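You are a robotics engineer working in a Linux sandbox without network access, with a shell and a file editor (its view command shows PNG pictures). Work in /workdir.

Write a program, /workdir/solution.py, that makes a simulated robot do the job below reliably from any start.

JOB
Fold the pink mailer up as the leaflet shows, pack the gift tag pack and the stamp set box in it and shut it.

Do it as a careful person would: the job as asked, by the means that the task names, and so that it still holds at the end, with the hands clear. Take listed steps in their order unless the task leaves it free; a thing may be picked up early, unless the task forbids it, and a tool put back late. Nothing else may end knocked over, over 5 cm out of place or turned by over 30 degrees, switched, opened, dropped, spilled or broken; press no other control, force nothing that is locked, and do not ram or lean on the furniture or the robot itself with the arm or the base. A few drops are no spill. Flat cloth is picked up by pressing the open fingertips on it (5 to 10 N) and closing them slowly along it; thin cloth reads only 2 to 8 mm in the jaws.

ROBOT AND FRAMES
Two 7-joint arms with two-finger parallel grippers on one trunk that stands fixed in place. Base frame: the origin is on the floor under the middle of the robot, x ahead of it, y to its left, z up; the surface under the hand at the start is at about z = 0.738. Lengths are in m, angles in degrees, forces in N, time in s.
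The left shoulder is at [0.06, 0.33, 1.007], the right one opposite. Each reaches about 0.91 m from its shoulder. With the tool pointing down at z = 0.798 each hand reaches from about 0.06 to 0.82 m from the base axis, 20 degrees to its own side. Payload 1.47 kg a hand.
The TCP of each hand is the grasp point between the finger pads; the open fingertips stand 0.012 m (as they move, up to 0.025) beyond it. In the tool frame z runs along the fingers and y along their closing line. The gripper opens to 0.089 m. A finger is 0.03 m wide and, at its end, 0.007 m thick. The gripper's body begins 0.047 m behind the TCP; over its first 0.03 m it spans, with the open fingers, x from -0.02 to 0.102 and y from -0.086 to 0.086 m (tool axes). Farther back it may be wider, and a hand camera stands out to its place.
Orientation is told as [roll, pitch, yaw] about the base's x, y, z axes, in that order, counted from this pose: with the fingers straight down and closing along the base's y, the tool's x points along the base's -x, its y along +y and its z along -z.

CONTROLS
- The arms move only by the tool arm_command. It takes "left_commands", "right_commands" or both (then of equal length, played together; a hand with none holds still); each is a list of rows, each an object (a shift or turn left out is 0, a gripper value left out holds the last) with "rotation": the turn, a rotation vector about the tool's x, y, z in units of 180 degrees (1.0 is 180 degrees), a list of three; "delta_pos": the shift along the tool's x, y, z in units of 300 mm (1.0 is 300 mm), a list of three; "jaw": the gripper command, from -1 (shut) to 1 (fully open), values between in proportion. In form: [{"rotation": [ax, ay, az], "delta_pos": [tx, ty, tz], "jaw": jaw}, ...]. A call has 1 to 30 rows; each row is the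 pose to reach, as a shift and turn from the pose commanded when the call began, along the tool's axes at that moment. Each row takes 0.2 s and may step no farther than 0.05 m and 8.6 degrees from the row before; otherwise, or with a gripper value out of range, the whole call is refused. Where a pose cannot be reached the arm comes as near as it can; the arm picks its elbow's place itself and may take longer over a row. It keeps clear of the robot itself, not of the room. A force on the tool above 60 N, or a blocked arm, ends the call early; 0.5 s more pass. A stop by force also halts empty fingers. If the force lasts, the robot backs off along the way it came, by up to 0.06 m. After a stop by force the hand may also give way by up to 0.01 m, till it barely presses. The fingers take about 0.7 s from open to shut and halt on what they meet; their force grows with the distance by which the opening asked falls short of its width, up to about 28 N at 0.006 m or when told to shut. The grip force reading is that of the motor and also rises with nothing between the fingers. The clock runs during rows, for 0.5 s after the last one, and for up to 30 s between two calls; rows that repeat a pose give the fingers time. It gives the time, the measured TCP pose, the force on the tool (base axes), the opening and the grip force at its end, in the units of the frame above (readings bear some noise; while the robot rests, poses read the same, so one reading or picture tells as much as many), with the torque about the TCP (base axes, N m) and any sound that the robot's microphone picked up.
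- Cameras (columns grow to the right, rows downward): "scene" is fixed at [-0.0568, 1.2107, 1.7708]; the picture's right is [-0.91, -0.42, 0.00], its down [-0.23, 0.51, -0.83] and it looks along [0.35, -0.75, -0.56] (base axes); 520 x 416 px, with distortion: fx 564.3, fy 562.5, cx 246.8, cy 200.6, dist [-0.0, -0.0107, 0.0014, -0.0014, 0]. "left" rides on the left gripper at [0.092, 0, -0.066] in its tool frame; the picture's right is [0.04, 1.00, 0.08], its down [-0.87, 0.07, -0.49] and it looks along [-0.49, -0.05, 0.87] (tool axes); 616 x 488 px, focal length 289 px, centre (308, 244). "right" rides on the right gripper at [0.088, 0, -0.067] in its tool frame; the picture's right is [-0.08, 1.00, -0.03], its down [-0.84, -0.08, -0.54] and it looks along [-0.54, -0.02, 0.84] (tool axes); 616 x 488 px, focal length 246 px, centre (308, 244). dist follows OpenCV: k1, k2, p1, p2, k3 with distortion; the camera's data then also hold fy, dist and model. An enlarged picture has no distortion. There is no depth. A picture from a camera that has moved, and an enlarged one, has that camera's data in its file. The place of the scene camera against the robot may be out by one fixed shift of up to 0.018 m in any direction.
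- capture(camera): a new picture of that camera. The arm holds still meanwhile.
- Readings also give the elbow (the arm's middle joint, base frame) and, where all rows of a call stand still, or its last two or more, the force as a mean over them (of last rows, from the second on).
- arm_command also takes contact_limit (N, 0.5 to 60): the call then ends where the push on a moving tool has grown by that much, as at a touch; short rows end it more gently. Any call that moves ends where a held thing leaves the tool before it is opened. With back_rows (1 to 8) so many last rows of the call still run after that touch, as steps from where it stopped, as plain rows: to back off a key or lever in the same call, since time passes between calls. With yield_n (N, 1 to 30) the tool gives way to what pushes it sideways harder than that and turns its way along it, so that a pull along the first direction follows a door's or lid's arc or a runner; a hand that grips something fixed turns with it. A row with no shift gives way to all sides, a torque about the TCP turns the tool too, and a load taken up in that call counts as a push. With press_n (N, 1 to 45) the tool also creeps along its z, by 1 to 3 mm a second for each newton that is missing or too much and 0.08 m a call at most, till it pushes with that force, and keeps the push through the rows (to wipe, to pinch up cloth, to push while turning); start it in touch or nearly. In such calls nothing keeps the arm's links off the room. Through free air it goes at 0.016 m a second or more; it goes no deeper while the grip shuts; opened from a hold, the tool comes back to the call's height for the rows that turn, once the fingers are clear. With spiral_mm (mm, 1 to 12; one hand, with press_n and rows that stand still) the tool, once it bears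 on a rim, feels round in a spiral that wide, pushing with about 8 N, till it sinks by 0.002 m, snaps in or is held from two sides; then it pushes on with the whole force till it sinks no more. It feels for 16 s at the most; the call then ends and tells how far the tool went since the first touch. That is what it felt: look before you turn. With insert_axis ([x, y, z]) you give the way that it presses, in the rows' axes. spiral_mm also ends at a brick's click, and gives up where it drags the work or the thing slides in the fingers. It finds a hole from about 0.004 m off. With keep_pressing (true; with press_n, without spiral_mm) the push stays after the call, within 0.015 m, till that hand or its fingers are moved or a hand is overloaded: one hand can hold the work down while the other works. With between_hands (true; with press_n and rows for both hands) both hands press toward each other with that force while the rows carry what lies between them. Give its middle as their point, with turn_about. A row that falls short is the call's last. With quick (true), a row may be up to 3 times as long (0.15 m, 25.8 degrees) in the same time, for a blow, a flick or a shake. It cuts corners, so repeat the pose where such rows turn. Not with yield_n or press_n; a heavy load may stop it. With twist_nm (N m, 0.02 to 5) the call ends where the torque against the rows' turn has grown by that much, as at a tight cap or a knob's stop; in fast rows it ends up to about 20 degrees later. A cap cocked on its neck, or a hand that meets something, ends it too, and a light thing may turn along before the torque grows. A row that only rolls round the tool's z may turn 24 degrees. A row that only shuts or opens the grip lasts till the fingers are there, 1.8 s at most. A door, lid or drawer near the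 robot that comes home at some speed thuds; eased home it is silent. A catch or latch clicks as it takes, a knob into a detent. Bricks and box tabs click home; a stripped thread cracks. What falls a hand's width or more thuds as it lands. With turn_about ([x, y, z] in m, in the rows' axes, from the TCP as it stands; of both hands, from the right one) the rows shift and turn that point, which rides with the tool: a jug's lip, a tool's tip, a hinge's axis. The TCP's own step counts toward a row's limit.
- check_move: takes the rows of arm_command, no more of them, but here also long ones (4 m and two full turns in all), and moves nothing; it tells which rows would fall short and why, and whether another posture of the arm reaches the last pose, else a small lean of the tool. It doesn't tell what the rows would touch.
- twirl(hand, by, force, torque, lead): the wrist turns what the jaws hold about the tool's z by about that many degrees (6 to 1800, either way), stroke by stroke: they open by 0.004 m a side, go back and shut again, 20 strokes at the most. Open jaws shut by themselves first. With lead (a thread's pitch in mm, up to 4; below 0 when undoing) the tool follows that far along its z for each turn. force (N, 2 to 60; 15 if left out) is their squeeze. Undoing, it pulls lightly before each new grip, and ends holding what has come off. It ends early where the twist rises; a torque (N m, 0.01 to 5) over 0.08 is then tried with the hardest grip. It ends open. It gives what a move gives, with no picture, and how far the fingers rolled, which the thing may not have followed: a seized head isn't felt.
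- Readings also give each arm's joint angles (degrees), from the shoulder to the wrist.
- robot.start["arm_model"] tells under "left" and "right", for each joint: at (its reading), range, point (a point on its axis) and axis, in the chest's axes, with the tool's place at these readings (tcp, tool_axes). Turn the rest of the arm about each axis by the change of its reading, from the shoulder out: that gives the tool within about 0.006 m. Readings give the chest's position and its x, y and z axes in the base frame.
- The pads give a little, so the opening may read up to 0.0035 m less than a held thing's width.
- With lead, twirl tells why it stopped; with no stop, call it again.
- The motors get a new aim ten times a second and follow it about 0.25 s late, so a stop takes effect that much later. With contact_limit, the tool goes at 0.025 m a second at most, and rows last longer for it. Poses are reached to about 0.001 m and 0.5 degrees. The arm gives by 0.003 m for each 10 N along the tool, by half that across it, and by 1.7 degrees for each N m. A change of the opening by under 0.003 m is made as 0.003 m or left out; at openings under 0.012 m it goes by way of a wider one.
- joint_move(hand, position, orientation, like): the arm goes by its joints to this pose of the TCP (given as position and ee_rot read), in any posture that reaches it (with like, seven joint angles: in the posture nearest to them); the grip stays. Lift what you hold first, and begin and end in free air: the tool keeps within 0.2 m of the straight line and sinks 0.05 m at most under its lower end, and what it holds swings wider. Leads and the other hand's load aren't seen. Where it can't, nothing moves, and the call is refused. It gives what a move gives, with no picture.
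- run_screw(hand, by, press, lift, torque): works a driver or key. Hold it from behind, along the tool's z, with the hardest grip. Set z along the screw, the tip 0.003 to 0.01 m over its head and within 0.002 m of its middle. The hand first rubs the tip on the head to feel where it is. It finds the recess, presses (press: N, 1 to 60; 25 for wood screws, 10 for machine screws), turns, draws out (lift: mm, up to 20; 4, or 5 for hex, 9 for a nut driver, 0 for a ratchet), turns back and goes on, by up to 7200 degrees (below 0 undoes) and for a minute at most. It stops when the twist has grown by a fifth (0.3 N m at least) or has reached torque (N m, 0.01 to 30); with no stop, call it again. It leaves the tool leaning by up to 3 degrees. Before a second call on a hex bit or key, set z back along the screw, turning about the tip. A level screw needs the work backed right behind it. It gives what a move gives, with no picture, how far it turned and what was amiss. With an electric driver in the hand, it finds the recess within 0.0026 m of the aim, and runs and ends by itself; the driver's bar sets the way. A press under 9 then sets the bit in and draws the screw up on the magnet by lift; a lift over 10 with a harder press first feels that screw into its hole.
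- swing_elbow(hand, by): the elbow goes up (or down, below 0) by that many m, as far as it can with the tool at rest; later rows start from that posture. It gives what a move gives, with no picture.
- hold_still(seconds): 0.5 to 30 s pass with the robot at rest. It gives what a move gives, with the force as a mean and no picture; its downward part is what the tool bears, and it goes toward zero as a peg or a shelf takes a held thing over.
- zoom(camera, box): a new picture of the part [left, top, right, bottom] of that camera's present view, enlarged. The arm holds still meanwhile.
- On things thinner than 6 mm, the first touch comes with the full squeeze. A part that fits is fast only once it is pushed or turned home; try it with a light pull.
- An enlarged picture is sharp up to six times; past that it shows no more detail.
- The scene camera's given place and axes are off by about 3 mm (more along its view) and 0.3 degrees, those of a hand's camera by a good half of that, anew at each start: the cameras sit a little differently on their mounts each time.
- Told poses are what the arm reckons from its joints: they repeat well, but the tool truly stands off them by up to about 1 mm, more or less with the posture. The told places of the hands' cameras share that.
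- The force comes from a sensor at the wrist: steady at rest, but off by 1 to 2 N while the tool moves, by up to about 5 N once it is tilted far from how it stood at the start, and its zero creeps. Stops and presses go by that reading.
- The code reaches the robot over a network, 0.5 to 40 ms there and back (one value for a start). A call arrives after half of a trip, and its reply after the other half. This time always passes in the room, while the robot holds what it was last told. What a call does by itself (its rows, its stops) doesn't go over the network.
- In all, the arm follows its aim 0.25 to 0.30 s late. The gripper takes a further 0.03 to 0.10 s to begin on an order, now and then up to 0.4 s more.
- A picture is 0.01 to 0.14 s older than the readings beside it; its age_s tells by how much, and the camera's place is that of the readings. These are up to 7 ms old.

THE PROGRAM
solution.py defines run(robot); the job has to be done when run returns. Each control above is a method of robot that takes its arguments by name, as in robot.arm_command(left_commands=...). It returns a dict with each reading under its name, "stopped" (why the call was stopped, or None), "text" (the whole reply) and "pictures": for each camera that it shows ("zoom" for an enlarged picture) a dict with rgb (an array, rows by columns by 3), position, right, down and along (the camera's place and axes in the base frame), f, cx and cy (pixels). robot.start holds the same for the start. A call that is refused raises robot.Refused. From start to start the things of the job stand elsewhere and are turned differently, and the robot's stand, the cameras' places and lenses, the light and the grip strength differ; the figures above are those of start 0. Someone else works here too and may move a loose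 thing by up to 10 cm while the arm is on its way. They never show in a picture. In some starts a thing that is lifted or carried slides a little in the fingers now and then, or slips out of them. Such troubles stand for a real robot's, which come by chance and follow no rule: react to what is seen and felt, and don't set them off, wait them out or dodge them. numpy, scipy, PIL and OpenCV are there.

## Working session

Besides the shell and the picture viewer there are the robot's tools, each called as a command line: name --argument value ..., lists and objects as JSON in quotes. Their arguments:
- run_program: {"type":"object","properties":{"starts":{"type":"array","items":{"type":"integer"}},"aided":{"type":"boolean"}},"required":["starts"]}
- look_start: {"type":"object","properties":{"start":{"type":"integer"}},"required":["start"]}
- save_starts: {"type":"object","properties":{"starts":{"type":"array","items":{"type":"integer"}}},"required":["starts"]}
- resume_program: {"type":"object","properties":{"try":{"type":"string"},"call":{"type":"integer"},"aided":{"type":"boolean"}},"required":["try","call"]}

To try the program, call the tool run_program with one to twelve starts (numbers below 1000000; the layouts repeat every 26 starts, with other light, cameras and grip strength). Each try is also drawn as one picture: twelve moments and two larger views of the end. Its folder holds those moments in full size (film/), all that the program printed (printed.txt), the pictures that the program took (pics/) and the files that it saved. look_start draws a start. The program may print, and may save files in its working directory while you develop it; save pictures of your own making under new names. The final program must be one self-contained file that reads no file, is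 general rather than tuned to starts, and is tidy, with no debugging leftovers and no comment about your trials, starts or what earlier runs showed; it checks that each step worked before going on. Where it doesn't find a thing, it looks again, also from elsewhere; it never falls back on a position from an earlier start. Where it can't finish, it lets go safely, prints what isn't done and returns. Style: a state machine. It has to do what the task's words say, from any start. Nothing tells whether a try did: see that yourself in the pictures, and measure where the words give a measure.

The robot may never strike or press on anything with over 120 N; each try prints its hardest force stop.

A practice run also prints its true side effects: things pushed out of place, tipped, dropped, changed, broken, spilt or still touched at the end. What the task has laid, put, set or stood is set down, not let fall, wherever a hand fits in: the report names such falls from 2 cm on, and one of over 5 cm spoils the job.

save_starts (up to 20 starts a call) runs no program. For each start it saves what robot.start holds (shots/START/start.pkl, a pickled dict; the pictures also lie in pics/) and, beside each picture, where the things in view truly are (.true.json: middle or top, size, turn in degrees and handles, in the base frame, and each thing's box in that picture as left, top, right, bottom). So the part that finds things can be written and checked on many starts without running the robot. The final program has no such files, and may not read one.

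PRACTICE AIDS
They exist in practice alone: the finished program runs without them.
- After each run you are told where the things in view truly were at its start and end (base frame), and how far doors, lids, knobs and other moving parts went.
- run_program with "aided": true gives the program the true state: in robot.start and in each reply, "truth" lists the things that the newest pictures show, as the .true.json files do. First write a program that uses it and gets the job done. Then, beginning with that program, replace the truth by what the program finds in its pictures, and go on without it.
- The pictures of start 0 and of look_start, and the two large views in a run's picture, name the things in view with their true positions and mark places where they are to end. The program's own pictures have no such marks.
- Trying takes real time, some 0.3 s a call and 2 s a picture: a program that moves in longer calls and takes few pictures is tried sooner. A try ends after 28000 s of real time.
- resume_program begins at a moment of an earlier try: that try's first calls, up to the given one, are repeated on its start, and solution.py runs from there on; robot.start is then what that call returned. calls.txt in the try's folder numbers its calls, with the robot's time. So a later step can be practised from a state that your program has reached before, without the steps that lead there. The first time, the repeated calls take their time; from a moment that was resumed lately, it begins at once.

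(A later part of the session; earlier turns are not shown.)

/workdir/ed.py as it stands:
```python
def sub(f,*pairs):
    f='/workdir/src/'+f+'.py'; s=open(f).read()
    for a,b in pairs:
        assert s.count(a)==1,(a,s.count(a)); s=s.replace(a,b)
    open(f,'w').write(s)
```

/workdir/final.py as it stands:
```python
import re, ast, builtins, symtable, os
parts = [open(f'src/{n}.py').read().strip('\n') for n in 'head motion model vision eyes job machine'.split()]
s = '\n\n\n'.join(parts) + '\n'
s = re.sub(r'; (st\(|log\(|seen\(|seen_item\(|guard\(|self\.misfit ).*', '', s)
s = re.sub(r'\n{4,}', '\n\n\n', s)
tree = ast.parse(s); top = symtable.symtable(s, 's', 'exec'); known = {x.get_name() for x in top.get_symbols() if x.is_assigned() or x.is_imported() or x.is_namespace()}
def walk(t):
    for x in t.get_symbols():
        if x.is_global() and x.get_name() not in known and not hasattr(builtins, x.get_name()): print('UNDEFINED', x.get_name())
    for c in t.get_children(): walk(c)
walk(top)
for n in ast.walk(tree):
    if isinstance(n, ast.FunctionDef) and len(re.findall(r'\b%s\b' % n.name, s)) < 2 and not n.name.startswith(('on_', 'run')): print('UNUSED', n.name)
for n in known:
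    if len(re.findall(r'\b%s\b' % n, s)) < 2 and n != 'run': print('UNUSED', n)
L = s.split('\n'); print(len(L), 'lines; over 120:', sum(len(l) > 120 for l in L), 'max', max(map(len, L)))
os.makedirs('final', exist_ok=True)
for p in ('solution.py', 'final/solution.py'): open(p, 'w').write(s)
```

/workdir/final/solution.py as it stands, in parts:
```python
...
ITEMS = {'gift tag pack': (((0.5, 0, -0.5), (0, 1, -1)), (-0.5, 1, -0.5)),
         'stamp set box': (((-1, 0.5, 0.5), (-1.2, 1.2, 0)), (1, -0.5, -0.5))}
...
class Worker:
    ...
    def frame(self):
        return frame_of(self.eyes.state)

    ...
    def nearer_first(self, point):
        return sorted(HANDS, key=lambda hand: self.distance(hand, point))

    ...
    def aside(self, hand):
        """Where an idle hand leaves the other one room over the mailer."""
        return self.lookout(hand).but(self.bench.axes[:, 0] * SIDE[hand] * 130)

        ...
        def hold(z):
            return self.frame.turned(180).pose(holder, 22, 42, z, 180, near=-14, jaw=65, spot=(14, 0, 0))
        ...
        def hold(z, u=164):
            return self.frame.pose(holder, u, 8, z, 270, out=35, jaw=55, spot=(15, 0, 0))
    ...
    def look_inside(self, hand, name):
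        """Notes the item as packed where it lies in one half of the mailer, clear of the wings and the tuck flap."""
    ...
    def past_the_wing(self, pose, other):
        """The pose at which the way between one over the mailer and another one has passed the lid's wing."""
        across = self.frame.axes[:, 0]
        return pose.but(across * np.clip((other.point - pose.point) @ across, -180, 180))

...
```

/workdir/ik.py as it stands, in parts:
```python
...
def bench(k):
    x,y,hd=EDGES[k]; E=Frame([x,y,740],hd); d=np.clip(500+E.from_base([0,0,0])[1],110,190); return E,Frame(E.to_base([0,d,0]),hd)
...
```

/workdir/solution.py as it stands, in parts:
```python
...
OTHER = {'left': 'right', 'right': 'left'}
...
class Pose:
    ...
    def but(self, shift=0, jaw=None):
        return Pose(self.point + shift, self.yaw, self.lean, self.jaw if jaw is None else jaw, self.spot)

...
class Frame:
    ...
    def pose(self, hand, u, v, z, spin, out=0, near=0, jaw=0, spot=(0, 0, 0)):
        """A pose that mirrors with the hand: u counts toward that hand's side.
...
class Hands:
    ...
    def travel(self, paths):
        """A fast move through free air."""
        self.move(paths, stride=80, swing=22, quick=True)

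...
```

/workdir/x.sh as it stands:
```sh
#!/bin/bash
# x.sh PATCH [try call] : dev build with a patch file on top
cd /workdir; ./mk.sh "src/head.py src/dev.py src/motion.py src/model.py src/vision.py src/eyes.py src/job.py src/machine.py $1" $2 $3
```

```bash
cd /workdir && python3 - <<'E'
from ed import sub
sub('job',('''    def look_inside(self, hand, name):
''','''    def look_inside(self, name):
'''),('''        above, here = self.frame.pose(hand, -35, 8, 190, 270), self.hands.pose[hand]
        self.hands.travel({hand: [here.but(Z * (above.point - here.point)), *[above] * 3],
                           OTHER[hand]: [self.aside(OTHER[hand])]})
''','''        hand, idle = self.nearer_first(self.bench.origin)
        above, here = self.frame.pose(hand, -35, 8, 190, 270), self.hands.pose[hand]
        self.hands.travel({idle: [self.past_the_wing(self.hands.pose[idle], self.aside(idle)), self.aside(idle)]})
        self.hands.travel({hand: [here.but(Z * (above.point - here.point)), *[above] * 3]})
'''),('self.look_inside(hand, name)','self.look_inside(name)'))
sub('machine',('''        nearer = self.nearer_first(self.bench.origin)[0]
        for name in ITEMS:
            if self.eyes.filled''','''        for name in ITEMS:
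            if self.eyes.filled'''),('self.look_inside(nearer, name)','self.look_inside(name)'),('self.hold(self.holder or nearer)','self.hold(self.holder or self.nearer_first(self.bench.origin)[0])'))
E
python3 final.py && cp solution.py final/solution_073.py
```

```text
UNDEFINED z
UNDEFINED jaw
UNDEFINED near
1393 lines; over 120: 0 max 120
```

run_program --starts '[58,19,20,21]'

```text
start 58: the program ran to its end; ended at 434 s after 287 calls; force stops 0; side effects: none; picture: runs/073_start58/film.png
truly, at the start (base frame, m): pink mailer middle [0.48, 0.185, 0.739], turned -28.0 degrees; gift tag pack middle [0.38, 0.506, 0.746], turned 77.0 degrees; pink mailer inside top [0.482, 0.188, 0.741], turned -28.0 degrees; stamp set box middle [0.528, -0.074, 0.746], turned -127.0 degrees; pink mailer front wall middle [0.44, 0.11, 0.739], turned to 0.0 degrees (shut 90.0, open 0.0); pink mailer left front ear middle [0.345, 0.163, 0.739], turned to -0.0 degrees (shut 90.0, open 0.0); pink mailer right front ear middle [0.537, 0.06, 0.739], turned to -0.0 degrees (shut 90.0, open 0.0); pink mailer left back ear middle [0.424, 0.309, 0.739], turned to 0.0 degrees (shut 90.0, open 0.0); pink mailer left inner wall middle [0.316, 0.272, 0.739], turned to 0.0 degrees (shut 90.0, open 0.0); pink mailer left wall top middle [0.345, 0.257, 0.739], turned to 0.0 degrees (shut 90.0, open 0.0); pink mailer left outer wall middle [0.375, 0.241, 0.739], turned to -0.0 degrees (shut 90.0, open 0.0); pink mailer left lid wing middle [0.472, 0.379, 0.739], turned to 0.0 degrees (shut 90.0, open 0.0); pink mailer right outer wall middle [0.585, 0.128, 0.739], turned to -0.0 degrees (shut 90.0, open 0.0); pink mailer back wall middle [0.52, 0.259, 0.739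], turned to -0.0 degrees (shut 90.0, open 0.0); pink mailer lid middle [0.559, 0.332, 0.739], turned to -0.0 degrees (shut 90.0, open 0.0); pink mailer right wall top middle [0.615, 0.113, 0.739], turned to 0.0 degrees (shut 90.0, open 0.0)
truly, at the end (base frame, m): pink mailer left wall top middle [0.483, 0.131, 0.8], turned to 86.7 degrees (shut 90.0, open 0.0); pink mailer right wall top middle [0.439, 0.296, 0.8], turned to 92.7 degrees (shut 90.0, open 0.0); pink mailer left lid wing middle [0.479, 0.14, 0.775], turned to 94.4 degrees (shut 90.0, open 0.0); pink mailer left outer wall middle [0.484, 0.128, 0.77], turned to 89.6 degrees (shut 90.0, open 0.0); pink mailer right lid wing middle [0.44, 0.286, 0.775], turned to 93.3 degrees (shut 90.0, open 0.0); pink mailer right outer wall middle [0.438, 0.299, 0.77], turned to 89.6 degrees (shut 90.0, open 0.0); pink mailer left inner wall middle [0.482, 0.135, 0.771], turned to 92.6 degrees (shut 90.0, open 0.0); pink mailer right inner wall middle [0.44, 0.292, 0.77], turned to 86.6 degrees (shut 90.0, open 0.0); pink mailer lid middle [0.461, 0.213, 0.798], turned to 91.3 degrees (shut 90.0, open 0.0); pink mailer front wall middle [0.513, 0.228, 0.769], turned to 89.2 degrees (shut 90.0, open 0.0); pink mailer back wall middle [0.409, 0.199, 0.77], turned to 91.2 degrees (shut 90.0, open 0.0); mailer leaflet middle [0.815, 0.357, 0.87], turned -81.0 degrees
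truly, parts that move: pink mailer front wall turns from 90 (shut) to 0 (open) degrees: 0 at the start, 0 to 147 on the way, 89.2 at the end; pink mailer left front ear turns from 90 (shut) to 0 (open) degrees: -0 at the start, -27.9 to 150 on the way, 89.5 at the end; pink mailer right front ear turns from 90 (shut) to 0 (open) degrees: -0 at the start, -27.9 to 152.6 on the way, 89.5 at the end; pink mailer left back ear turns from 90 (shut) to 0 (open) degrees: 0 at the start, -38.4 to 147.6 on the way, 89.5 at the end; pink mailer left inner wall turns from 90 (shut) to 0 (open) degrees: 0 at the start, 0 to 103.9 on the way, 92.6 at the end; pink mailer left wall top turns from 90 (shut) to 0 (open) degrees: 0 at the start, 0 to 99.1 on the way, 86.7 at the end; pink mailer left outer wall turns from 90 (shut) to 0 (open) degrees: -0 at the start, -0 to 90.4 on the way, 89.6 at the end; pink mailer left lid wing turns from 90 (shut) to 0 (open) degrees: 0 at the start, 0 to 166.1 on the way, 94.4 at the end
The mailer is folded, packed and shut.

start 19: the program ran to its end; ended at 421 s after 279 calls; force stops 0; side effects: none; picture: runs/073_start19/film.png
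truly, at the start (base frame, m): pink mailer middle [0.545, 0.109, 0.745], turned -27.0 degrees; gift tag pack middle [0.558, 0.473, 0.753], turned -79.0 degrees; pink mailer inside top [0.547, 0.113, 0.747], turned -27.0 degrees; stamp set box middle [0.538, -0.158, 0.752], turned 70.0 degrees; water mister middle [0.435, 0.622, 0.856], turned 3.0 degrees; pink mailer front wall middle [0.507, 0.034, 0.745], turned to 0.0 degrees (shut 90.0, open 0.0); pink mailer left front ear middle [0.411, 0.084, 0.745], turned to -0.0 degrees (shut 90.0, open 0.0); pink mailer right front ear middle [0.605, -0.014, 0.745], turned to -0.0 degrees (shut 90.0, open 0.0); glue bottle middle [0.504, -0.312, 0.831], turned 101.0 degrees; pink mailer left outer wall middle [0.439, 0.163, 0.745], turned to -0.0 degrees (shut 90.0, open 0.0); pink mailer right outer wall middle [0.651, 0.056, 0.745], turned to -0.0 degrees (shut 90.0, open 0.0); pink mailer left wall top middle [0.409, 0.178, 0.745], turned to -0.0 degrees (shut 90.0, open 0.0); pink mailer right wall top middle [0.682, 0.04, 0.745], turned to 0.0 degrees (shut 90.0, open 0.0); pink mailer left inner wall middle [0.379, 0.193, 0.745], turned to 0.0 degrees (shut 90.0, open 0.0); pink mailer right inner wall middle [0.711, 0.025, 0.745], turned to 0.0 degrees (shut 90.0, open 0.0); pink mailer back wall middle [0.583, 0.185, 0.745], turned to -0.0 degrees (shut 90.0, open 0.0)
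truly, at the end (base frame, m): pink mailer left wall top middle [0.506, 0.055, 0.806], turned to 86.7 degrees (shut 90.0, open 0.0); pink mailer right wall top middle [0.485, 0.224, 0.806], turned to 92.7 degrees (shut 90.0, open 0.0); pink mailer left lid wing middle [0.504, 0.065, 0.782], turned to 94.4 degrees (shut 90.0, open 0.0); pink mailer left outer wall middle [0.506, 0.051, 0.776], turned to 89.6 degrees (shut 90.0, open 0.0); pink mailer left inner wall middle [0.505, 0.059, 0.777], turned to 92.7 degrees (shut 90.0, open 0.0); pink mailer right lid wing middle [0.485, 0.214, 0.782], turned to 93.5 degrees (shut 90.0, open 0.0); pink mailer right outer wall middle [0.485, 0.227, 0.776], turned to 89.6 degrees (shut 90.0, open 0.0); pink mailer right inner wall middle [0.486, 0.22, 0.776], turned to 86.6 degrees (shut 90.0, open 0.0); pink mailer lid middle [0.495, 0.139, 0.804], turned to 91.3 degrees (shut 90.0, open 0.0); pink mailer front wall middle [0.55, 0.146, 0.775], turned to 89.2 degrees (shut 90.0, open 0.0); pink mailer back wall middle [0.443, 0.133, 0.776], turned to 91.2 degrees (shut 90.0, open 0.0); glue bottle middle [0.504, -0.312, 0.831], turned 101.0 degrees; water mister middle [0.435, 0.622, 0.856], turned 3.0 degrees; plastic cup middle [0.614, -0.382, 0.794], turned -33.0 degrees
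truly, parts that move: pink mailer front wall turns from 90 (shut) to 0 (open) degrees: 0 at the start, 0 to 150.9 on the way, 89.2 at the end; pink mailer left front ear turns from 90 (shut) to 0 (open) degrees: -0 at the start, -44.2 to 149.1 on the way, 89.5 at the end; pink mailer right front ear turns from 90 (shut) to 0 (open) degrees: -0 at the start, -44.2 to 154.9 on the way, 89.5 at the end; pink mailer left outer wall turns from 90 (shut) to 0 (open) degrees: -0 at the start, -1.4 to 90.4 on the way, 89.6 at the end; pink mailer right outer wall turns from 90 (shut) to 0 (open) degrees: -0 at the start, -0 to 90.4 on the way, 89.6 at the end; pink mailer left wall top turns from 90 (shut) to 0 (open) degrees: -0 at the start, -0.3 to 99.2 on the way, 86.7 at the end; pink mailer right wall top turns from 90 (shut) to 0 (open) degrees: 0 at the start, 0 to 97.8 on the way, 92.7 at the end; pink mailer left inner wall turns from 90 (shut) to 0 (open) degrees: 0 at the start, 0 to 103.5 on the way, 92.7 at the end
solution.py:547: RuntimeWarning: All-NaN slice encountered
  clear = steps > 0.03 + 3 * np.nanmedian(steps[:50])
The mailer is folded, packed and shut.

start 20: the program ran to its end; ended at 466 s after 311 calls; force stops 0; side effects: none; picture: runs/073_start20/film.png
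truly, at the start (base frame, m): pink mailer middle [0.531, -0.15, 0.736], turned 28.0 degrees; gift tag pack middle [0.546, 0.178, 0.744], turned -129.0 degrees; pink mailer inside top [0.529, -0.146, 0.738], turned 28.0 degrees; stamp set box middle [0.451, -0.464, 0.744], turned 78.0 degrees; pink mailer left front ear middle [0.475, -0.275, 0.736], turned to -0.0 degrees (shut 90.0, open 0.0); pink mailer left wall top middle [0.397, -0.222, 0.736], turned to 0.0 degrees (shut 90.0, open 0.0); pink mailer left outer wall middle [0.427, -0.206, 0.736], turned to -0.0 degrees (shut 90.0, open 0.0); pink mailer left inner wall middle [0.367, -0.238, 0.736], turned to 0.0 degrees (shut 90.0, open 0.0); pink mailer front wall middle [0.571, -0.224, 0.736], turned to 0.0 degrees (shut 90.0, open 0.0); pink mailer left back ear middle [0.396, -0.128, 0.736], turned to 0.0 degrees (shut 90.0, open 0.0); pink mailer back wall middle [0.491, -0.075, 0.736], turned to -0.0 degrees (shut 90.0, open 0.0); pink mailer tuck flap middle [0.414, 0.067, 0.736], turned to -0.0 degrees (shut 90.0, open 0.0); pink mailer lid middle [0.452, -0.003, 0.736], turned to -0.0 degrees (shut 90.0, open 0.0); pink mailer left lid wing middle [0.364, -0.049, 0.736], turned to 0.0 degrees (shut 90.0, open 0.0); pink mailer right front ear middle [0.666, -0.172, 0.736], turned to -0.0 degrees (shut 90.0, open 0.0); pink mailer right lid wing middle [0.539, 0.045, 0.736], turned to 0.0 degrees (shut 90.0, open 0.0)
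truly, at the end (base frame, m): pink mailer right wall top middle [0.508, -0.022, 0.797], turned to 92.7 degrees (shut 90.0, open 0.0); pink mailer left wall top middle [0.479, -0.19, 0.797], turned to 92.7 degrees (shut 90.0, open 0.0); pink mailer right lid wing middle [0.506, -0.031, 0.773], turned to 93.3 degrees (shut 90.0, open 0.0); pink mailer right outer wall middle [0.509, -0.019, 0.767], turned to 89.6 degrees (shut 90.0, open 0.0); pink mailer left lid wing middle [0.48, -0.181, 0.773], turned to 93.1 degrees (shut 90.0, open 0.0); pink mailer left outer wall middle [0.479, -0.193, 0.767], turned to 89.6 degrees (shut 90.0, open 0.0); pink mailer right inner wall middle [0.508, -0.026, 0.767], turned to 86.6 degrees (shut 90.0, open 0.0); pink mailer left inner wall middle [0.48, -0.186, 0.767], turned to 86.7 degrees (shut 90.0, open 0.0); pink mailer lid middle [0.494, -0.106, 0.795], turned to 91.3 degrees (shut 90.0, open 0.0); pink mailer front wall middle [0.548, -0.115, 0.766], turned to 89.2 degrees (shut 90.0, open 0.0); pink mailer back wall middle [0.441, -0.097, 0.767], turned to 91.2 degrees (shut 90.0, open 0.0); pen pot middle [0.582, 0.421, 0.787], turned 165.0 degrees; mailer leaflet middle [0.895, -0.301, 0.867], turned -88.0 degrees
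truly, parts that move: pink mailer left front ear turns from 90 (shut) to 0 (open) degrees: -0 at the start, -36.3 to 149.9 on the way, 89.5 at the end; pink mailer left wall top turns from 90 (shut) to 0 (open) degrees: 0 at the start, -0.3 to 98.8 on the way, 92.7 at the end; pink mailer left outer wall turns from 90 (shut) to 0 (open) degrees: -0 at the start, -0 to 90.4 on the way, 89.6 at the end; pink mailer left inner wall turns from 90 (shut) to 0 (open) degrees: 0 at the start, 0 to 105.2 on the way, 86.7 at the end; pink mailer front wall turns from 90 (shut) to 0 (open) degrees: 0 at the start, 0 to 148.9 on the way, 89.2 at the end; pink mailer left back ear turns from 90 (shut) to 0 (open) degrees: 0 at the start, -45 to 147.8 on the way, 89.5 at the end; pink mailer back wall turns from 90 (shut) to 0 (open) degrees: -0 at the start, -0 to 152.5 on the way, 91.2 at the end; pink mailer tuck flap turns from 90 (shut) to 0 (open) degrees: -0 at the start, -0 to 120.8 on the way, 88.3 at the end
The mailer is folded, packed and shut.

start 21: the program ran to its end; ended at 1243 s after 675 calls; force stops 0; side effects: none; picture: runs/073_start21/film.png
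truly, at the start (base frame, m): pink mailer middle [0.651, 0.001, 0.734], turned 135.0 degrees; gift tag pack middle [0.515, 0.332, 0.74], turned -46.0 degrees; pink mailer inside top [0.648, -0.002, 0.735], turned 135.0 degrees; stamp set box middle [0.62, -0.322, 0.74], turned 89.0 degrees; pink mailer right inner wall middle [0.519, 0.132, 0.734], turned to 0.0 degrees (shut 90.0, open 0.0); pink mailer right wall top middle [0.543, 0.109, 0.734], turned to 0.0 degrees (shut 90.0, open 0.0); pink mailer tuck flap middle [0.477, -0.174, 0.734], turned to -0.0 degrees (shut 90.0, open 0.0); pink mailer right outer wall middle [0.567, 0.085, 0.734], turned to -0.0 degrees (shut 90.0, open 0.0); pink mailer right back ear middle [0.516, 0.019, 0.734], turned to 0.0 degrees (shut 90.0, open 0.0); pink mailer lid middle [0.533, -0.118, 0.734], turned to -0.0 degrees (shut 90.0, open 0.0); pink mailer right lid wing middle [0.462, -0.048, 0.734], turned to 0.0 degrees (shut 90.0, open 0.0); pink mailer right front ear middle [0.633, 0.136, 0.734], turned to -0.0 degrees (shut 90.0, open 0.0); pink mailer left lid wing middle [0.603, -0.188, 0.734], turned to 0.0 degrees (shut 90.0, open 0.0); pink mailer back wall middle [0.591, -0.059, 0.734], turned to -0.0 degrees (shut 90.0, open 0.0); pink mailer left back ear middle [0.67, -0.135, 0.734], turned to 0.0 degrees (shut 90.0, open 0.0); pink mailer front wall middle [0.711, 0.06, 0.734], turned to 0.0 degrees (shut 90.0, open 0.0)
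truly, at the end (base frame, m): pink mailer middle [0.518, -0.081, 0.734], turned 92.0 degrees; gift tag pack middle [0.515, 0.332, 0.74], turned -46.0 degrees; pink mailer inside top [0.514, -0.081, 0.735], turned 92.0 degrees; stamp set box middle [0.62, -0.322, 0.74], turned 89.0 degrees; pink mailer tuck flap middle [0.468, -0.083, 0.926], turned to 0.8 degrees (shut 90.0, open 0.0); pink mailer left lid wing middle [0.47, -0.182, 0.847], turned to 1.0 degrees (shut 90.0, open 0.0); pink mailer left wall top middle [0.521, -0.166, 0.795], turned to 88.2 degrees (shut 90.0, open 0.0); pink mailer lid middle [0.466, -0.083, 0.847], turned to 0.7 degrees (shut 90.0, open 0.0); pink mailer left inner wall middle [0.521, -0.162, 0.765], turned to 91.2 degrees (shut 90.0, open 0.0); pink mailer left outer wall middle [0.521, -0.169, 0.764], turned to 89.5 degrees (shut 90.0, open 0.0); pink mailer right lid wing middle [0.463, 0.017, 0.847], turned to 1.2 degrees (shut 90.0, open 0.0); pink mailer front wall middle [0.573, -0.079, 0.764], turned to 88.4 degrees (shut 90.0, open 0.0); pink mailer left back ear middle [0.491, -0.167, 0.763], turned to 89.5 degrees (shut 90.0, open 0.0); pink mailer back wall middle [0.464, -0.083, 0.764], turned to 90.7 degrees (shut 90.0, open 0.0); pink mailer right inner wall middle [0.513, 0.065, 0.77], turned to 0.2 degrees (shut 90.0, open 0.0); pink mailer right front ear middle [0.546, 0.011, 0.763], turned to 74.4 degrees (shut 90.0, open 0.0)
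truly, parts that move: pink mailer right inner wall turns from 90 (shut) to 0 (open) degrees: 0 at the start, 0 to 15 on the way, 0.2 at the end; pink mailer right wall top turns from 90 (shut) to 0 (open) degrees: 0 at the start, -0.3 to 158.1 on the way, 96.6 at the end; pink mailer tuck flap turns from 90 (shut) to 0 (open) degrees: -0 at the start, -0 to 3.4 on the way, 0.8 at the end; pink mailer right outer wall turns from 90 (shut) to 0 (open) degrees: -0 at the start, -4.3 to 14.6 on the way, 0 at the end; pink mailer right back ear turns from 90 (shut) to 0 (open) degrees: 0 at the start, -43.3 to 128.5 on the way, 67.4 at the end; pink mailer lid turns from 90 (shut) to 0 (open) degrees: -0 at the start, -3.1 to 11.4 on the way, 0.7 at the end; pink mailer right lid wing turns from 90 (shut) to 0 (open) degrees: 0 at the start, -0.6 to 6.3 on the way, 1.2 at the end; pink mailer right front ear turns from 90 (shut) to 0 (open) degrees: -0 at the start, -35.2 to 134.6 on the way, 74.4 at the end
Not done: rolling the side walls, packing the items, folding the tuck flap and the wings, shutting the lid
```

View /workdir/runs/073_start21/film.png

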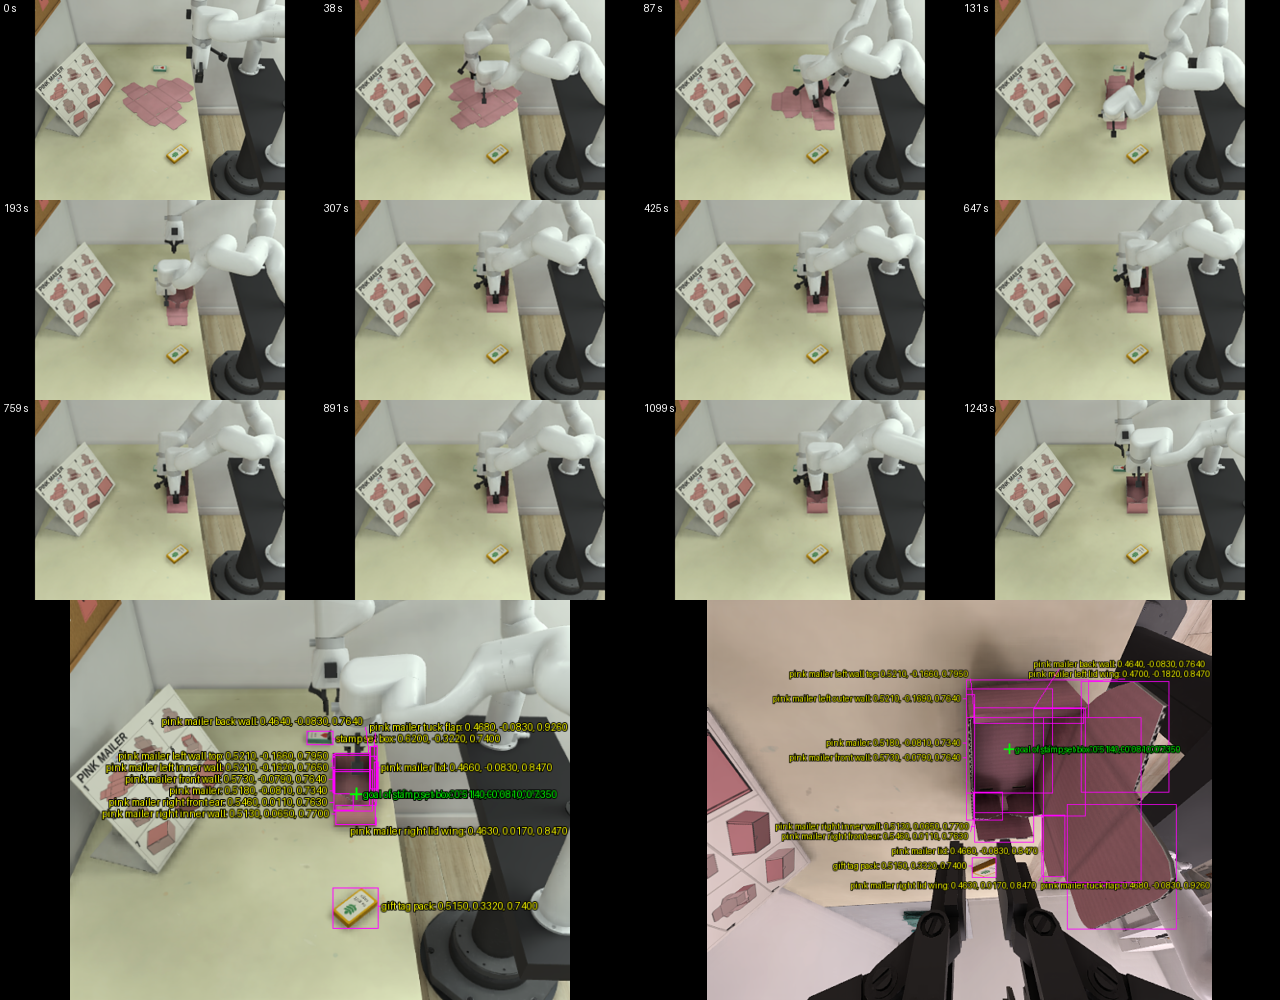

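```bash
cd /workdir; awk '{printf "%s:%s%s ", $1,$2,substr($4,1,1)}' runs/073_start21/calls.txt | cut -d' ' -f95-215; ls runs/073_start21/pics/*.png | xargs -n1 basename | sed 's/.png//' | head -80 | tr '\n' ' '; cat src/eyes.py
```

```text
95:137.1a 96:137.8a 97:145.3h 98:146.9a 99:149.8a 100:150.8a 101:151.9a 102:153.6a 103:155.4a 104:156.4s 105:158.6j 106:158.6c 107:158.6c 108:160.6a 109:160.6c 110:160.7c 111:163.1a 112:164.9a 113:164.9c 114:166.6a 115:170.0a 116:172.5h 117:173.7a 118:177.2a 119:179.7h 120:180.9a 121:182.1a 122:184.1a 123:184.1c 124:186.6a 125:188.2a 126:188.2c 127:188.2c 128:189.9a 129:190.0c 130:190.0c 131:192.5a 132:193.7a 133:193.7c 134:195.4a 135:198.8a 136:201.3h 137:202.5a 138:206.8a 139:209.4h 140:211.3a 141:212.5a 142:214.5a 143:214.5c 144:216.8a 145:216.8c 146:218.8a 147:222.0a 148:224.0a 149:225.8a 150:227.1a 151:229.9a 152:232.1a 153:234.6a 154:237.3a 155:238.6a 156:242.0a 157:243.9a 158:246.8a 159:248.1a 160:249.9a 161:250.9a 162:252.1a 163:253.3a 164:254.7a 165:256.6a 166:256.7c 167:259.0a 168:260.6a 169:260.6c 170:260.6c 171:262.4a 172:262.4c 173:262.4c 174:264.8a 175:266.4a 176:266.4c 177:269.3a 178:271.7a 179:274.5a 180:275.6a 181:276.8a 182:279.4a 183:281.5a 184:283.5a 185:285.9a 186:287.3a 187:290.0a 188:292.0a 189:294.4a 190:295.8a 191:298.5a 192:300.5a 193:303.2a 194:304.6a 195:307.4a 196:309.4a 197:312.1a 198:313.5a 199:316.3a 200:318.2a 201:321.0a 202:322.3a 203:324.1a 204:324.9a 205:326.1a 206:327.2a 207:328.7a 208:330.7a 209:330.7c 210:332.5a 211:332.5c 212:335.6a 213:337.9a 214:341.7a 215:344.1a
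000_left 000_right 000_scene 003_left 004_right 007_left 008_right 010_left 011_right 021_left 022_right 025_left 026_right 036_left 037_right 040_left 041_right 052_left 053_right 056_left 057_right 064_left 065_right 068_left 069_right 088_left 089_right 093_left 094_right 101_left 102_right 105_left 106_right 128_left 129_right 131_left 132_right 136_left 148_left 151_left 152_right 154_left 155_right 159_right 170_right 172_right 196_right 200_left 201_right 203_left 204_right 207_left 244_left 246_left 280_left 282_left 315_left 317_left 351_left 353_left 385_left 387_left 421_left 423_left 455_left 457_left 489_left 491_left 523_left 525_left 557_left 559_left 590_left 592_left 624_left 626_left 658_left 660_left 692_left 694_left # Each item's colours, as weights of red, green and blue: its border, then the emblem on its white label.
ITEMS = {'gift tag pack': (((0.5, 0, -0.5), (0, 1, -1)), (-0.5, 1, -0.5)),
         'stamp set box': (((-1, 0.5, 0.5), (-1.2, 1.2, 0)), (1, -0.5, -0.5))}
ITEM_HEIGHT = 17
CONTENTS = grid([-64, 64], [-52, 48], [BOARD, BOARD + ITEM_HEIGHT]).reshape(-1, 3)
PLACE = {'x': 20, 'y': 20, 'heading': 8}


class Item:
    """A small box whose length lies along the v axis of its frame."""

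    def __init__(self, x, y, z, heading, width, length):
        self.values = np.array([x, y, z, heading, width, length], float)
        self.frame, self.width, self.length = Frame([x, y, z], heading), width, length

    def corners(self):
        cube = grid([-0.5, 0.5], [-0.5, 0.5], [0, 1]).reshape(-1, 3)
        return self.frame.to_base(cube * [self.width, self.length, ITEM_HEIGHT])


def item_outlines(view, name):
    """Outlines, in pixels, of whatever has this item's colour round its emblem or, lying face down, all over."""
    borders, emblem = ITEMS[name]
    rgb = cv2.GaussianBlur(view.rgb, (3, 3), 0.6)
    border = np.min([tint(rgb, weights) for weights in borders], 0)
    marked = tint(rgb, emblem) > 0.15
    for level in (0.08, 0.16):
        blobs = cv2.dilate(np.uint8(border > level), np.ones((5, 5)))
        for blob in cv2.findContours(blobs, cv2.RETR_EXTERNAL, cv2.CHAIN_APPROX_SIMPLE)[0]:
            blob = cv2.convexHull(blob)
            if cv2.contourArea(blob) < 250:
                continue
            inside = cv2.fillConvexPoly(np.zeros_like(blobs), blob, 1) > 0
            rim = inside & (border > max(0.07, 0.33 * np.percentile(border[inside], 95)))
            plain = rim.sum() > 0.65 * inside.sum()
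            if plain or rim.sum() > 30 and (marked & inside & ~rim).sum() > 0.008 * inside.sum():
                yield cv2.convexHull(cv2.findNonZero(np.uint8(rim)))[:, 0].astype(float), plain


def fit_item(view, outline, guess, spreads):
    """The item near the guess that fills this outline best, and by how many mm it misses."""
    ways = np.array([cos(np.arange(0, 360, 7.5)), sin(np.arange(0, 360, 7.5))])
    pixel = np.linalg.norm(guess.frame.origin - view.origin) / view.focal

    def misses(values):
        return ((view.project(Item(*values).corners()) @ ways).max(0) - (outline @ ways).max(0) - 0.5) * pixel
    values = least_squares(lambda values: np.r_[misses(values) / 3, (values - guess.values) / spreads], guess.values).x
    return Item(*values), np.abs(misses(values)).mean()


def find_item(views, name, height):
    """The item as it lies at this height, from the view that shows it best, or None."""
    found = []
    for view in views:
        for outline, plain in item_outlines(view, name):
            low, high = (np.float32(view.meet(outline, z)[:, :2]) for z in (height, height + ITEM_HEIGHT))
            area, common = cv2.intersectConvexConvex(cv2.convexHull(low), cv2.convexHull(high))
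            if not 2000 < area < 8000 or low[:, 0].min() < 150:
                continue
            middle, sides, angle = cv2.minAreaRect(common)
            guess = Item(*middle, height, wrap(angle + 90 * (sides[1] > sides[0]), 180), *sorted(sides))
            item, miss = fit_item(view, outline, guess, [30, 30, 0.1, 30, 30, 30])
            cut_off = np.isnan(view.sample(view.pink, item.corners()[None])).any()
            if miss < 3 and 36 < item.width < 62 and 1.45 < item.length / item.width < 2.1:
                doubt = miss + 3 * cut_off + 6 * plain + np.linalg.norm(item.frame.origin - view.origin) / 300
                found.append((doubt, len(found), item))
    return min(found)[2] if found else None


class Eyes:
    """Keeps track of where the mailer is and how far each crease is folded.  Loose panels may stand at any angle."""

    def __init__(self, robot, hands):
        self.robot, self.hands = robot, hands; self.misfit = 0
        self.cameras = {hand: Camera(hand) for hand in HANDS}
        self.state, self.loose, self.filled = {'z': NOMINAL_TABLE, **dict.fromkeys(PANELS, 0)}, [], False

    def views(self, hands):
        return [View(self.robot.capture(camera=hand)['pictures'][hand], self.cameras[hand], self.hands)
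                for hand in hands]

    def expect(self, frame=None, angles=()):
        if frame:
            self.state.update(x=frame.origin[0], y=frame.origin[1], heading=wrap(frame.heading))
        self.state.update(angles)

    def find_flat(self, views):
        state = fit(views, find_blank(views, self.state['z']), {**PLACE, 'z': 15}, (0.125, 0.25, 0.5))
        if mismatch(views, state) > 0.15:
            raise Trouble('the flat mailer is not to be seen')
        self.state.update(state)

    def calibrate(self, views):
        """Learns the errors of the cameras from several views of the flat blank."""
        if max(mismatch([view], self.state) for view in views) > 0.15:
            raise Trouble('the mailer has been moved')
        spreads = {(camera, i): spread for camera in self.cameras.values() for i, spread in enumerate(CAMERA_SPREAD)}
        self.state = fit(views, self.state, {**PLACE, 'z': 10, **spreads}, (0.25, 1))
        for camera in self.cameras.values():
            camera.error = np.array([self.state.pop((camera, i)) for i in range(len(CAMERA_SPREAD))])

    def measure(self, views):
        """Measures the mailer's place and its loose panels.  Returns how far it was from its expected place."""
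        for searching in (False, True):
            state = search_near(views, self.state) if searching else self.state
            for view in views if self.filled else ():
                view.hide(frame_of(state).to_base(CONTENTS))
            spreads = {**PLACE, **{wall: 5 for wall in ('front wall', 'back wall') if state.get(wall, 0) > 20}}
            state = fit(views, state, spreads, (0.125, 0.25, 0.5))
            for panel in self.loose:
                state = best_of(views, [({**state, panel: state[panel] + change}, min(abs(change), 30) / 2)
                                        for change in range(-150, 151, 10) if -60 < state[panel] + change < 115])
            spreads.update(dict.fromkeys(self.loose, 6))
            state = fit(views, state, spreads, (0.25, 0.5, 1) if self.loose else (1,))
            misfit = mismatch(views, state); self.misfit = misfit
            if misfit < 0.2:
                break
        else:
            raise Trouble('the mailer does not look as it should')
        moved = np.linalg.norm(frame_of(state).to_base(CONTENTS) - frame_of(self.state).to_base(CONTENTS), axis=1).max()
        self.state = {**state, 'heading': wrap(state['heading'])}
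        return moved
```

```bash
cd /workdir && cat > src/xs.py <<'E'
_st = st; _n = [0]
def st(job, tag, full=False):
    _st(job, tag, full)
    if tag == 'level':
        _n[0] += 1
        if _n[0] == 2: raise RuntimeError('stop')
E
./x.sh src/xs.py
```

```text
(no output)
```

run_program --starts '[21]' --aided true

```text
start 21: the program ran to its end; ended at 286 s after 184 calls; force stops 0; side effects: swap box front is still touched; swap box left side is still touched; picture: runs/074_start21/film.png
truly, at the start (base frame, m): pink mailer middle [0.651, 0.001, 0.734], turned 135.0 degrees; gift tag pack middle [0.515, 0.332, 0.74], turned -46.0 degrees; pink mailer inside top [0.648, -0.002, 0.735], turned 135.0 degrees; stamp set box middle [0.62, -0.322, 0.74], turned 89.0 degrees; pink mailer right inner wall middle [0.519, 0.132, 0.734], turned to 0.0 degrees (shut 90.0, open 0.0); pink mailer right wall top middle [0.543, 0.109, 0.734], turned to 0.0 degrees (shut 90.0, open 0.0); pink mailer tuck flap middle [0.477, -0.174, 0.734], turned to -0.0 degrees (shut 90.0, open 0.0); pink mailer right outer wall middle [0.567, 0.085, 0.734], turned to -0.0 degrees (shut 90.0, open 0.0); pink mailer right back ear middle [0.516, 0.019, 0.734], turned to 0.0 degrees (shut 90.0, open 0.0); pink mailer lid middle [0.533, -0.118, 0.734], turned to -0.0 degrees (shut 90.0, open 0.0); pink mailer right lid wing middle [0.462, -0.048, 0.734], turned to 0.0 degrees (shut 90.0, open 0.0); pink mailer right front ear middle [0.633, 0.136, 0.734], turned to -0.0 degrees (shut 90.0, open 0.0); pink mailer left lid wing middle [0.603, -0.188, 0.734], turned to 0.0 degrees (shut 90.0, open 0.0); pink mailer back wall middle [0.591, -0.059, 0.734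], turned to -0.0 degrees (shut 90.0, open 0.0); pink mailer left back ear middle [0.67, -0.135, 0.734], turned to 0.0 degrees (shut 90.0, open 0.0); pink mailer front wall middle [0.711, 0.06, 0.734], turned to 0.0 degrees (shut 90.0, open 0.0)
truly, at the end (base frame, m): pink mailer middle [0.514, -0.012, 0.734], turned 92.0 degrees; gift tag pack middle [0.515, 0.332, 0.74], turned -46.0 degrees; pink mailer inside top [0.51, -0.012, 0.735], turned 92.0 degrees; stamp set box middle [0.62, -0.322, 0.74], turned 89.0 degrees; pink mailer left wall top middle [0.518, -0.11, 0.797], turned to 33.6 degrees (shut 90.0, open 0.0); pink mailer left inner wall middle [0.517, -0.079, 0.797], turned to 73.4 degrees (shut 90.0, open 0.0); pink mailer front wall middle [0.569, -0.009, 0.764], turned to 88.1 degrees (shut 90.0, open 0.0); pink mailer left outer wall middle [0.518, -0.106, 0.764], turned to 78.7 degrees (shut 90.0, open 0.0); pink mailer left front ear middle [0.549, -0.096, 0.764], turned to 88.3 degrees (shut 90.0, open 0.0); pink mailer left back ear middle [0.487, -0.098, 0.763], turned to 88.4 degrees (shut 90.0, open 0.0); pink mailer right front ear middle [0.543, 0.082, 0.764], turned to 71.5 degrees (shut 90.0, open 0.0); pink mailer left lid wing middle [0.463, -0.113, 0.847], turned to 1.4 degrees (shut 90.0, open 0.0); pink mailer right outer wall middle [0.51, 0.107, 0.734], turned to 0.7 degrees (shut 90.0, open 0.0); pink mailer lid middle [0.459, -0.014, 0.847], turned to 1.3 degrees (shut 90.0, open 0.0); pink mailer back wall middle [0.46, -0.014, 0.764], turned to 88.7 degrees (shut 90.0, open 0.0); pink mailer right back ear middle [0.472, 0.089, 0.763], turned to 42.5 degrees (shut 90.0, open 0.0)
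truly, parts that move: pink mailer right inner wall turns from 90 (shut) to 0 (open) degrees: 0 at the start, 0 to 0.6 on the way, 0.5 at the end; pink mailer right wall top turns from 90 (shut) to 0 (open) degrees: 0 at the start, -0.3 to 1.4 on the way, 0.9 at the end; pink mailer tuck flap turns from 90 (shut) to 0 (open) degrees: -0 at the start, -0 to 3.3 on the way, 1.1 at the end; pink mailer right outer wall turns from 90 (shut) to 0 (open) degrees: -0 at the start, -2.2 to 8.6 on the way, 0.7 at the end; pink mailer right back ear turns from 90 (shut) to 0 (open) degrees: 0 at the start, -42.5 to 67 on the way, 42.5 at the end; pink mailer lid turns from 90 (shut) to 0 (open) degrees: -0 at the start, -2.5 to 11 on the way, 1.3 at the end; pink mailer right lid wing turns from 90 (shut) to 0 (open) degrees: 0 at the start, 0 to 6.1 on the way, 0.5 at the end; pink mailer right front ear turns from 90 (shut) to 0 (open) degrees: -0 at the start, -31.3 to 130.3 on the way, 71.5 at the end
```

```bash
cd /workdir && cut -c1-190 runs/074_start21/log.txt
```

```text
edge [405.5 -38.9 730.9] 2.0
touched r 732.4
#15 21s slid 50 {'right': array([ -71.5, -236. ])} L:F(-1 0 9)e(3 -1 -0) R:F(-3 -2 4)e(0 0 0) M(605 10 734) 87 t0
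touched r 732.3
#27 38s slid 50 {'right': array([ -71.5, -236. ])} L:F(0 2 7)e(2 -0 -0) R:F(-3 -3 4)e(0 0 0) M(563 10 734) 131 t0
touched l 732.4
#40 58s slid 54 {'left': array([182. , -49.5])} L:F(-3 3 4)e(0 0 0) R:F(3 -1 7)e(-0 -2 0) M(512 -26 734) 179 t0
touched l 732.4
touched r 732.5
#50 69s slid 2 {'left': array([175., -50.]), 'right': array([-175.,  -50.])} L:F(-1 3 5)e(0 0 0) R:F(1 2 3)e(0 0 0) M(490 -30 734) -178 t0
#59 78s press L:F(-4 -5 23)e(0 0 0) M(486 -30 734) -178 t0
#62 84s folded L:F(-3 -0 22)e(0 3 -0) R:F(0 -4 1)e(0 -2 -0) M(489 -32 734) -176 t0 fw=131
#66 94s held 151 L:F(-4 -1 24)e(0 3 -1) L:w69.2 R:F(2 -6 10)e(-0 -0 5) M(489 -32 734) -176 t0 fw=148 lfe=-31 rfe=-31
  #73 see fw=87/87? lfe=-15/-15 rfe=-16/-15
#78 109s gripped 2.8 R:F(0 -0 2)e(0 0 1) M(490 -32 734) -177 t0 fw=87 lfe=-15 rfe=-15
#79 115s turned R:F(-2 -1 4)e(-1 0 0) M(623 -31 734) 2 t0 fw=100
#80 118s left R:F(-0 -0 0)e(-0 -0 -3) M(623 -32 734) 2 t0 fw=87
  #82 untwist r -31>-1
#89 127s press side L:F(-8 -6 19)e(0 0 0) M(623 -32 734) 2 t0
#90 131s upright L:F(-8 -6 21)e(2 1 -0) M(626 -33 734) 3 t0 bw=72 lid=11 tf=3
#91 134s folded L:F(-8 -6 21)e(2 1 -0) R:F(-0 -1 2)e(-1 -1 1) M(626 -33 734) 3 t0 bw=128 lid=1 tf=1
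#97 145s held 153 L:F(-8 -6 20)e(2 1 -0) R:F(2 -4 11)e(-1 1 6) M(626 -33 734) 3 t0 bw=152 lbe=-42 lid=-2 rbe=-42
#99 149s released L:F(-8 -6 21)e(2 1 -0) M(626 -33 734) 3 t0 bw=90 lbe=-21 lid=-0 rbe=-21
  #105 untwist r 69>8
  #107 see bw=90/90? lbe=-21/-21 rbe=-20/-21
#111 162s gripped 2.8 M(626 -32 734) 3 t0
#112 164s held M(515 -35 734) 2 t0 bw=88
#115 169s ear folded L:F(-17 -10 3)e(-11 -2 -1) R:F(18 11 1)e(18 11 3) R:w4.0 M(533 -68 735) 1 t1 bw=94 fw=93 lbe=66 llw=5 low=-2
#118 177s ear folded L:F(-0 -2 0)e(0 -1 0) R:F(-0 0 4)e(-1 1 2) M(517 -51 734) 2 t0 bw=90 fw=88 lbe=43 lfe=130 llw=0 low=0
  #123 see lbe=90/43 lfe=83/72
#124 186s left M(519 -63 734) 2 t0 lfe=72
  #130 see ERR(-3 -0 -1) -0
#131 192s gripped 2.8 M(520 -62 734) 2 t0 bw=88
#132 193s held M(516 -38 734) 2 t0 bw=87
#135 198s ear folded R:F(1 1 1)e(0 1 0) M(516 -33 734) 2 t0 bw=80 rbe=139
#138 205s ear folded M(517 -33 734) 2 t0 rbe=77 rfe=147
  #143 see rbe=82/77 rfe=86/82
#144 214s held L:F(-1 -0 4)e(-1 1 1) M(516 -8 734) 2 t0 rfe=82
#147 218s lid pushed L:F(-1 -1 4)e(-0 1 0) M(515 -8 734) 2 t0 bw=90 lid=1
#148 220s lifted L:F(1 -1 2)e(1 -0 0) M(516 -7 747) 3 t9 bw=85 low=9
#150 222s lowered L:F(-1 -0 3)e(-2 0 0) M(516 -6 734) 2 t0 low=1 riw=7 row=23 rwt=8
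#151 225s level L:F(-0 -0 4)e(-1 0 0) R:F(2 -1 4)e(-1 0 2) M(516 -6 734) 2 t0 bw=80 rbe=90 rfe=90 riw=28 row=90 rwt=60
#152 227s down L:F(-0 -1 4)e(-1 0 0) R:F(-1 -0 2)e(-0 0 1) M(516 -6 734) 2 t0 riw=98 rwt=62
#153 229s g L:F(1 -0 3)e(0 0 0) R:F(-2 -0 -1)e(-1 -1 -1) M(516 -7 734) 2 t0 riw=118
#154 231s i L:F(3 2 2)e(1 1 0) R:F(0 -5 13)e(-1 1 8) R:w13.6 M(517 -9 734) 3 t0
#155 233s j L:F(3 -0 3)e(1 -0 0) M(516 -8 734) 2 t0 riw=110 rwt=54
#156 235s down L:F(2 -1 4)e(0 -0 0) R:F(-1 0 1)e(0 -0 0) M(516 -7 734) 2 t0 bw=82 row=89 rwt=50
#157 237s g L:F(2 -0 4)e(1 -1 0) R:F(-3 1 -1)e(-2 -1 -1) M(515 -9 734) 2 t0 riw=123 row=90 rwt=53
#158 240s i L:F(5 2 2)e(2 -0 0) R:F(-1 -4 12)e(0 1 7) R:w14.0 M(517 -10 734) 3 t0 riw=120 rwt=60
#159 241s j L:F(2 -0 3)e(1 -1 0) R:F(-1 -0 0)e(2 0 1) M(515 -8 734) 2 t0 riw=113 rwt=53
#160 244s down L:F(2 -1 4)e(0 -1 0) R:F(-1 0 1)e(-1 0 0) M(515 -7 734) 2 t0 bw=84 riw=111 row=89 rwt=49
#161 246s g L:F(3 -0 3)e(2 -1 0) R:F(-4 1 -1)e(-1 -0 -1) M(515 -10 734) 2 t0 riw=124 row=90 rwt=52
#162 249s i L:F(5 1 2)e(2 -1 -0) R:F(-0 -5 14)e(-0 1 7) R:w14.0 M(516 -10 734) 3 t0 riw=120 rwt=60
#163 250s j L:F(2 -1 3)e(1 -1 -0) M(515 -8 734) 2 t0 riw=113 rwt=52
#164 253s down L:F(2 -1 4)e(0 -1 -0) M(515 -7 734) 2 t0 row=89 rwt=48
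#166 256s g L:F(2 0 1)e(2 -1 0) R:F(-3 -1 0)e(-1 -0 -1) M(516 -10 734) 3 t0 riw=123 row=90 rwt=52
#167 259s i L:F(4 2 -1)e(2 -0 -0) R:F(1 -6 14)e(0 1 7) R:w14.4 M(516 -10 734) 3 t0 riw=120 rwt=60
#168 261s j M(515 -9 734) 2 t0 riw=113 rwt=52
#169 263s down R:F(-1 0 1)e(0 -0 0) M(515 -9 734) 2 t0 riw=110 row=89 rwt=48
#170 265s g L:F(3 -1 1)e(3 -1 1) R:F(-3 1 -1)e(-1 -1 -0) M(515 -11 735) 2 t1 riw=123 row=90 rwt=52
#171 268s i L:F(4 1 -0)e(2 -0 0) R:F(0 -3 11)e(0 2 6) R:w14.4 M(516 -10 734) 3 t0 riw=120 rwt=60
#172 269s j M(515 -9 734) 2 t0 riw=112 rwt=52
#175 273s pressed 65 L:F(-1 1 -2)e(1 -0 -0) R:F(-1 -5 17)e(0 0 0) M(516 -9 734) 2 t0 rfe=86 riw=84 row=54 rwt=36
  #179 see ERR(-3 -1 -1) 1 row=50/51
#180 279s held L:F(-0 -0 -0)e(3 -1 0) M(514 -12 734) 2 t0 rbe=82 riw=73
#183 284s lid pushed L:F(-0 -0 0)e(3 -1 -0) M(514 -12 734) 2 t0 bw=90 rfe=84 rwt=34
#184 286s level L:F(-1 -0 0)e(3 -1 -0) M(514 -12 734) 2 t0 rbe=88 rfe=88 row=79
EXC RuntimeError('stop') ['run:1487', 'run:1438', 'on_side_walls:1380', 'roll_side_wall:1093', 'st:1454']
ARM l u379 z362 j3 12 j4 129 j5 88 j7 105
ARM r u411 z414 j3 95 j4 158 j5 90 j7 132
real time 449
```

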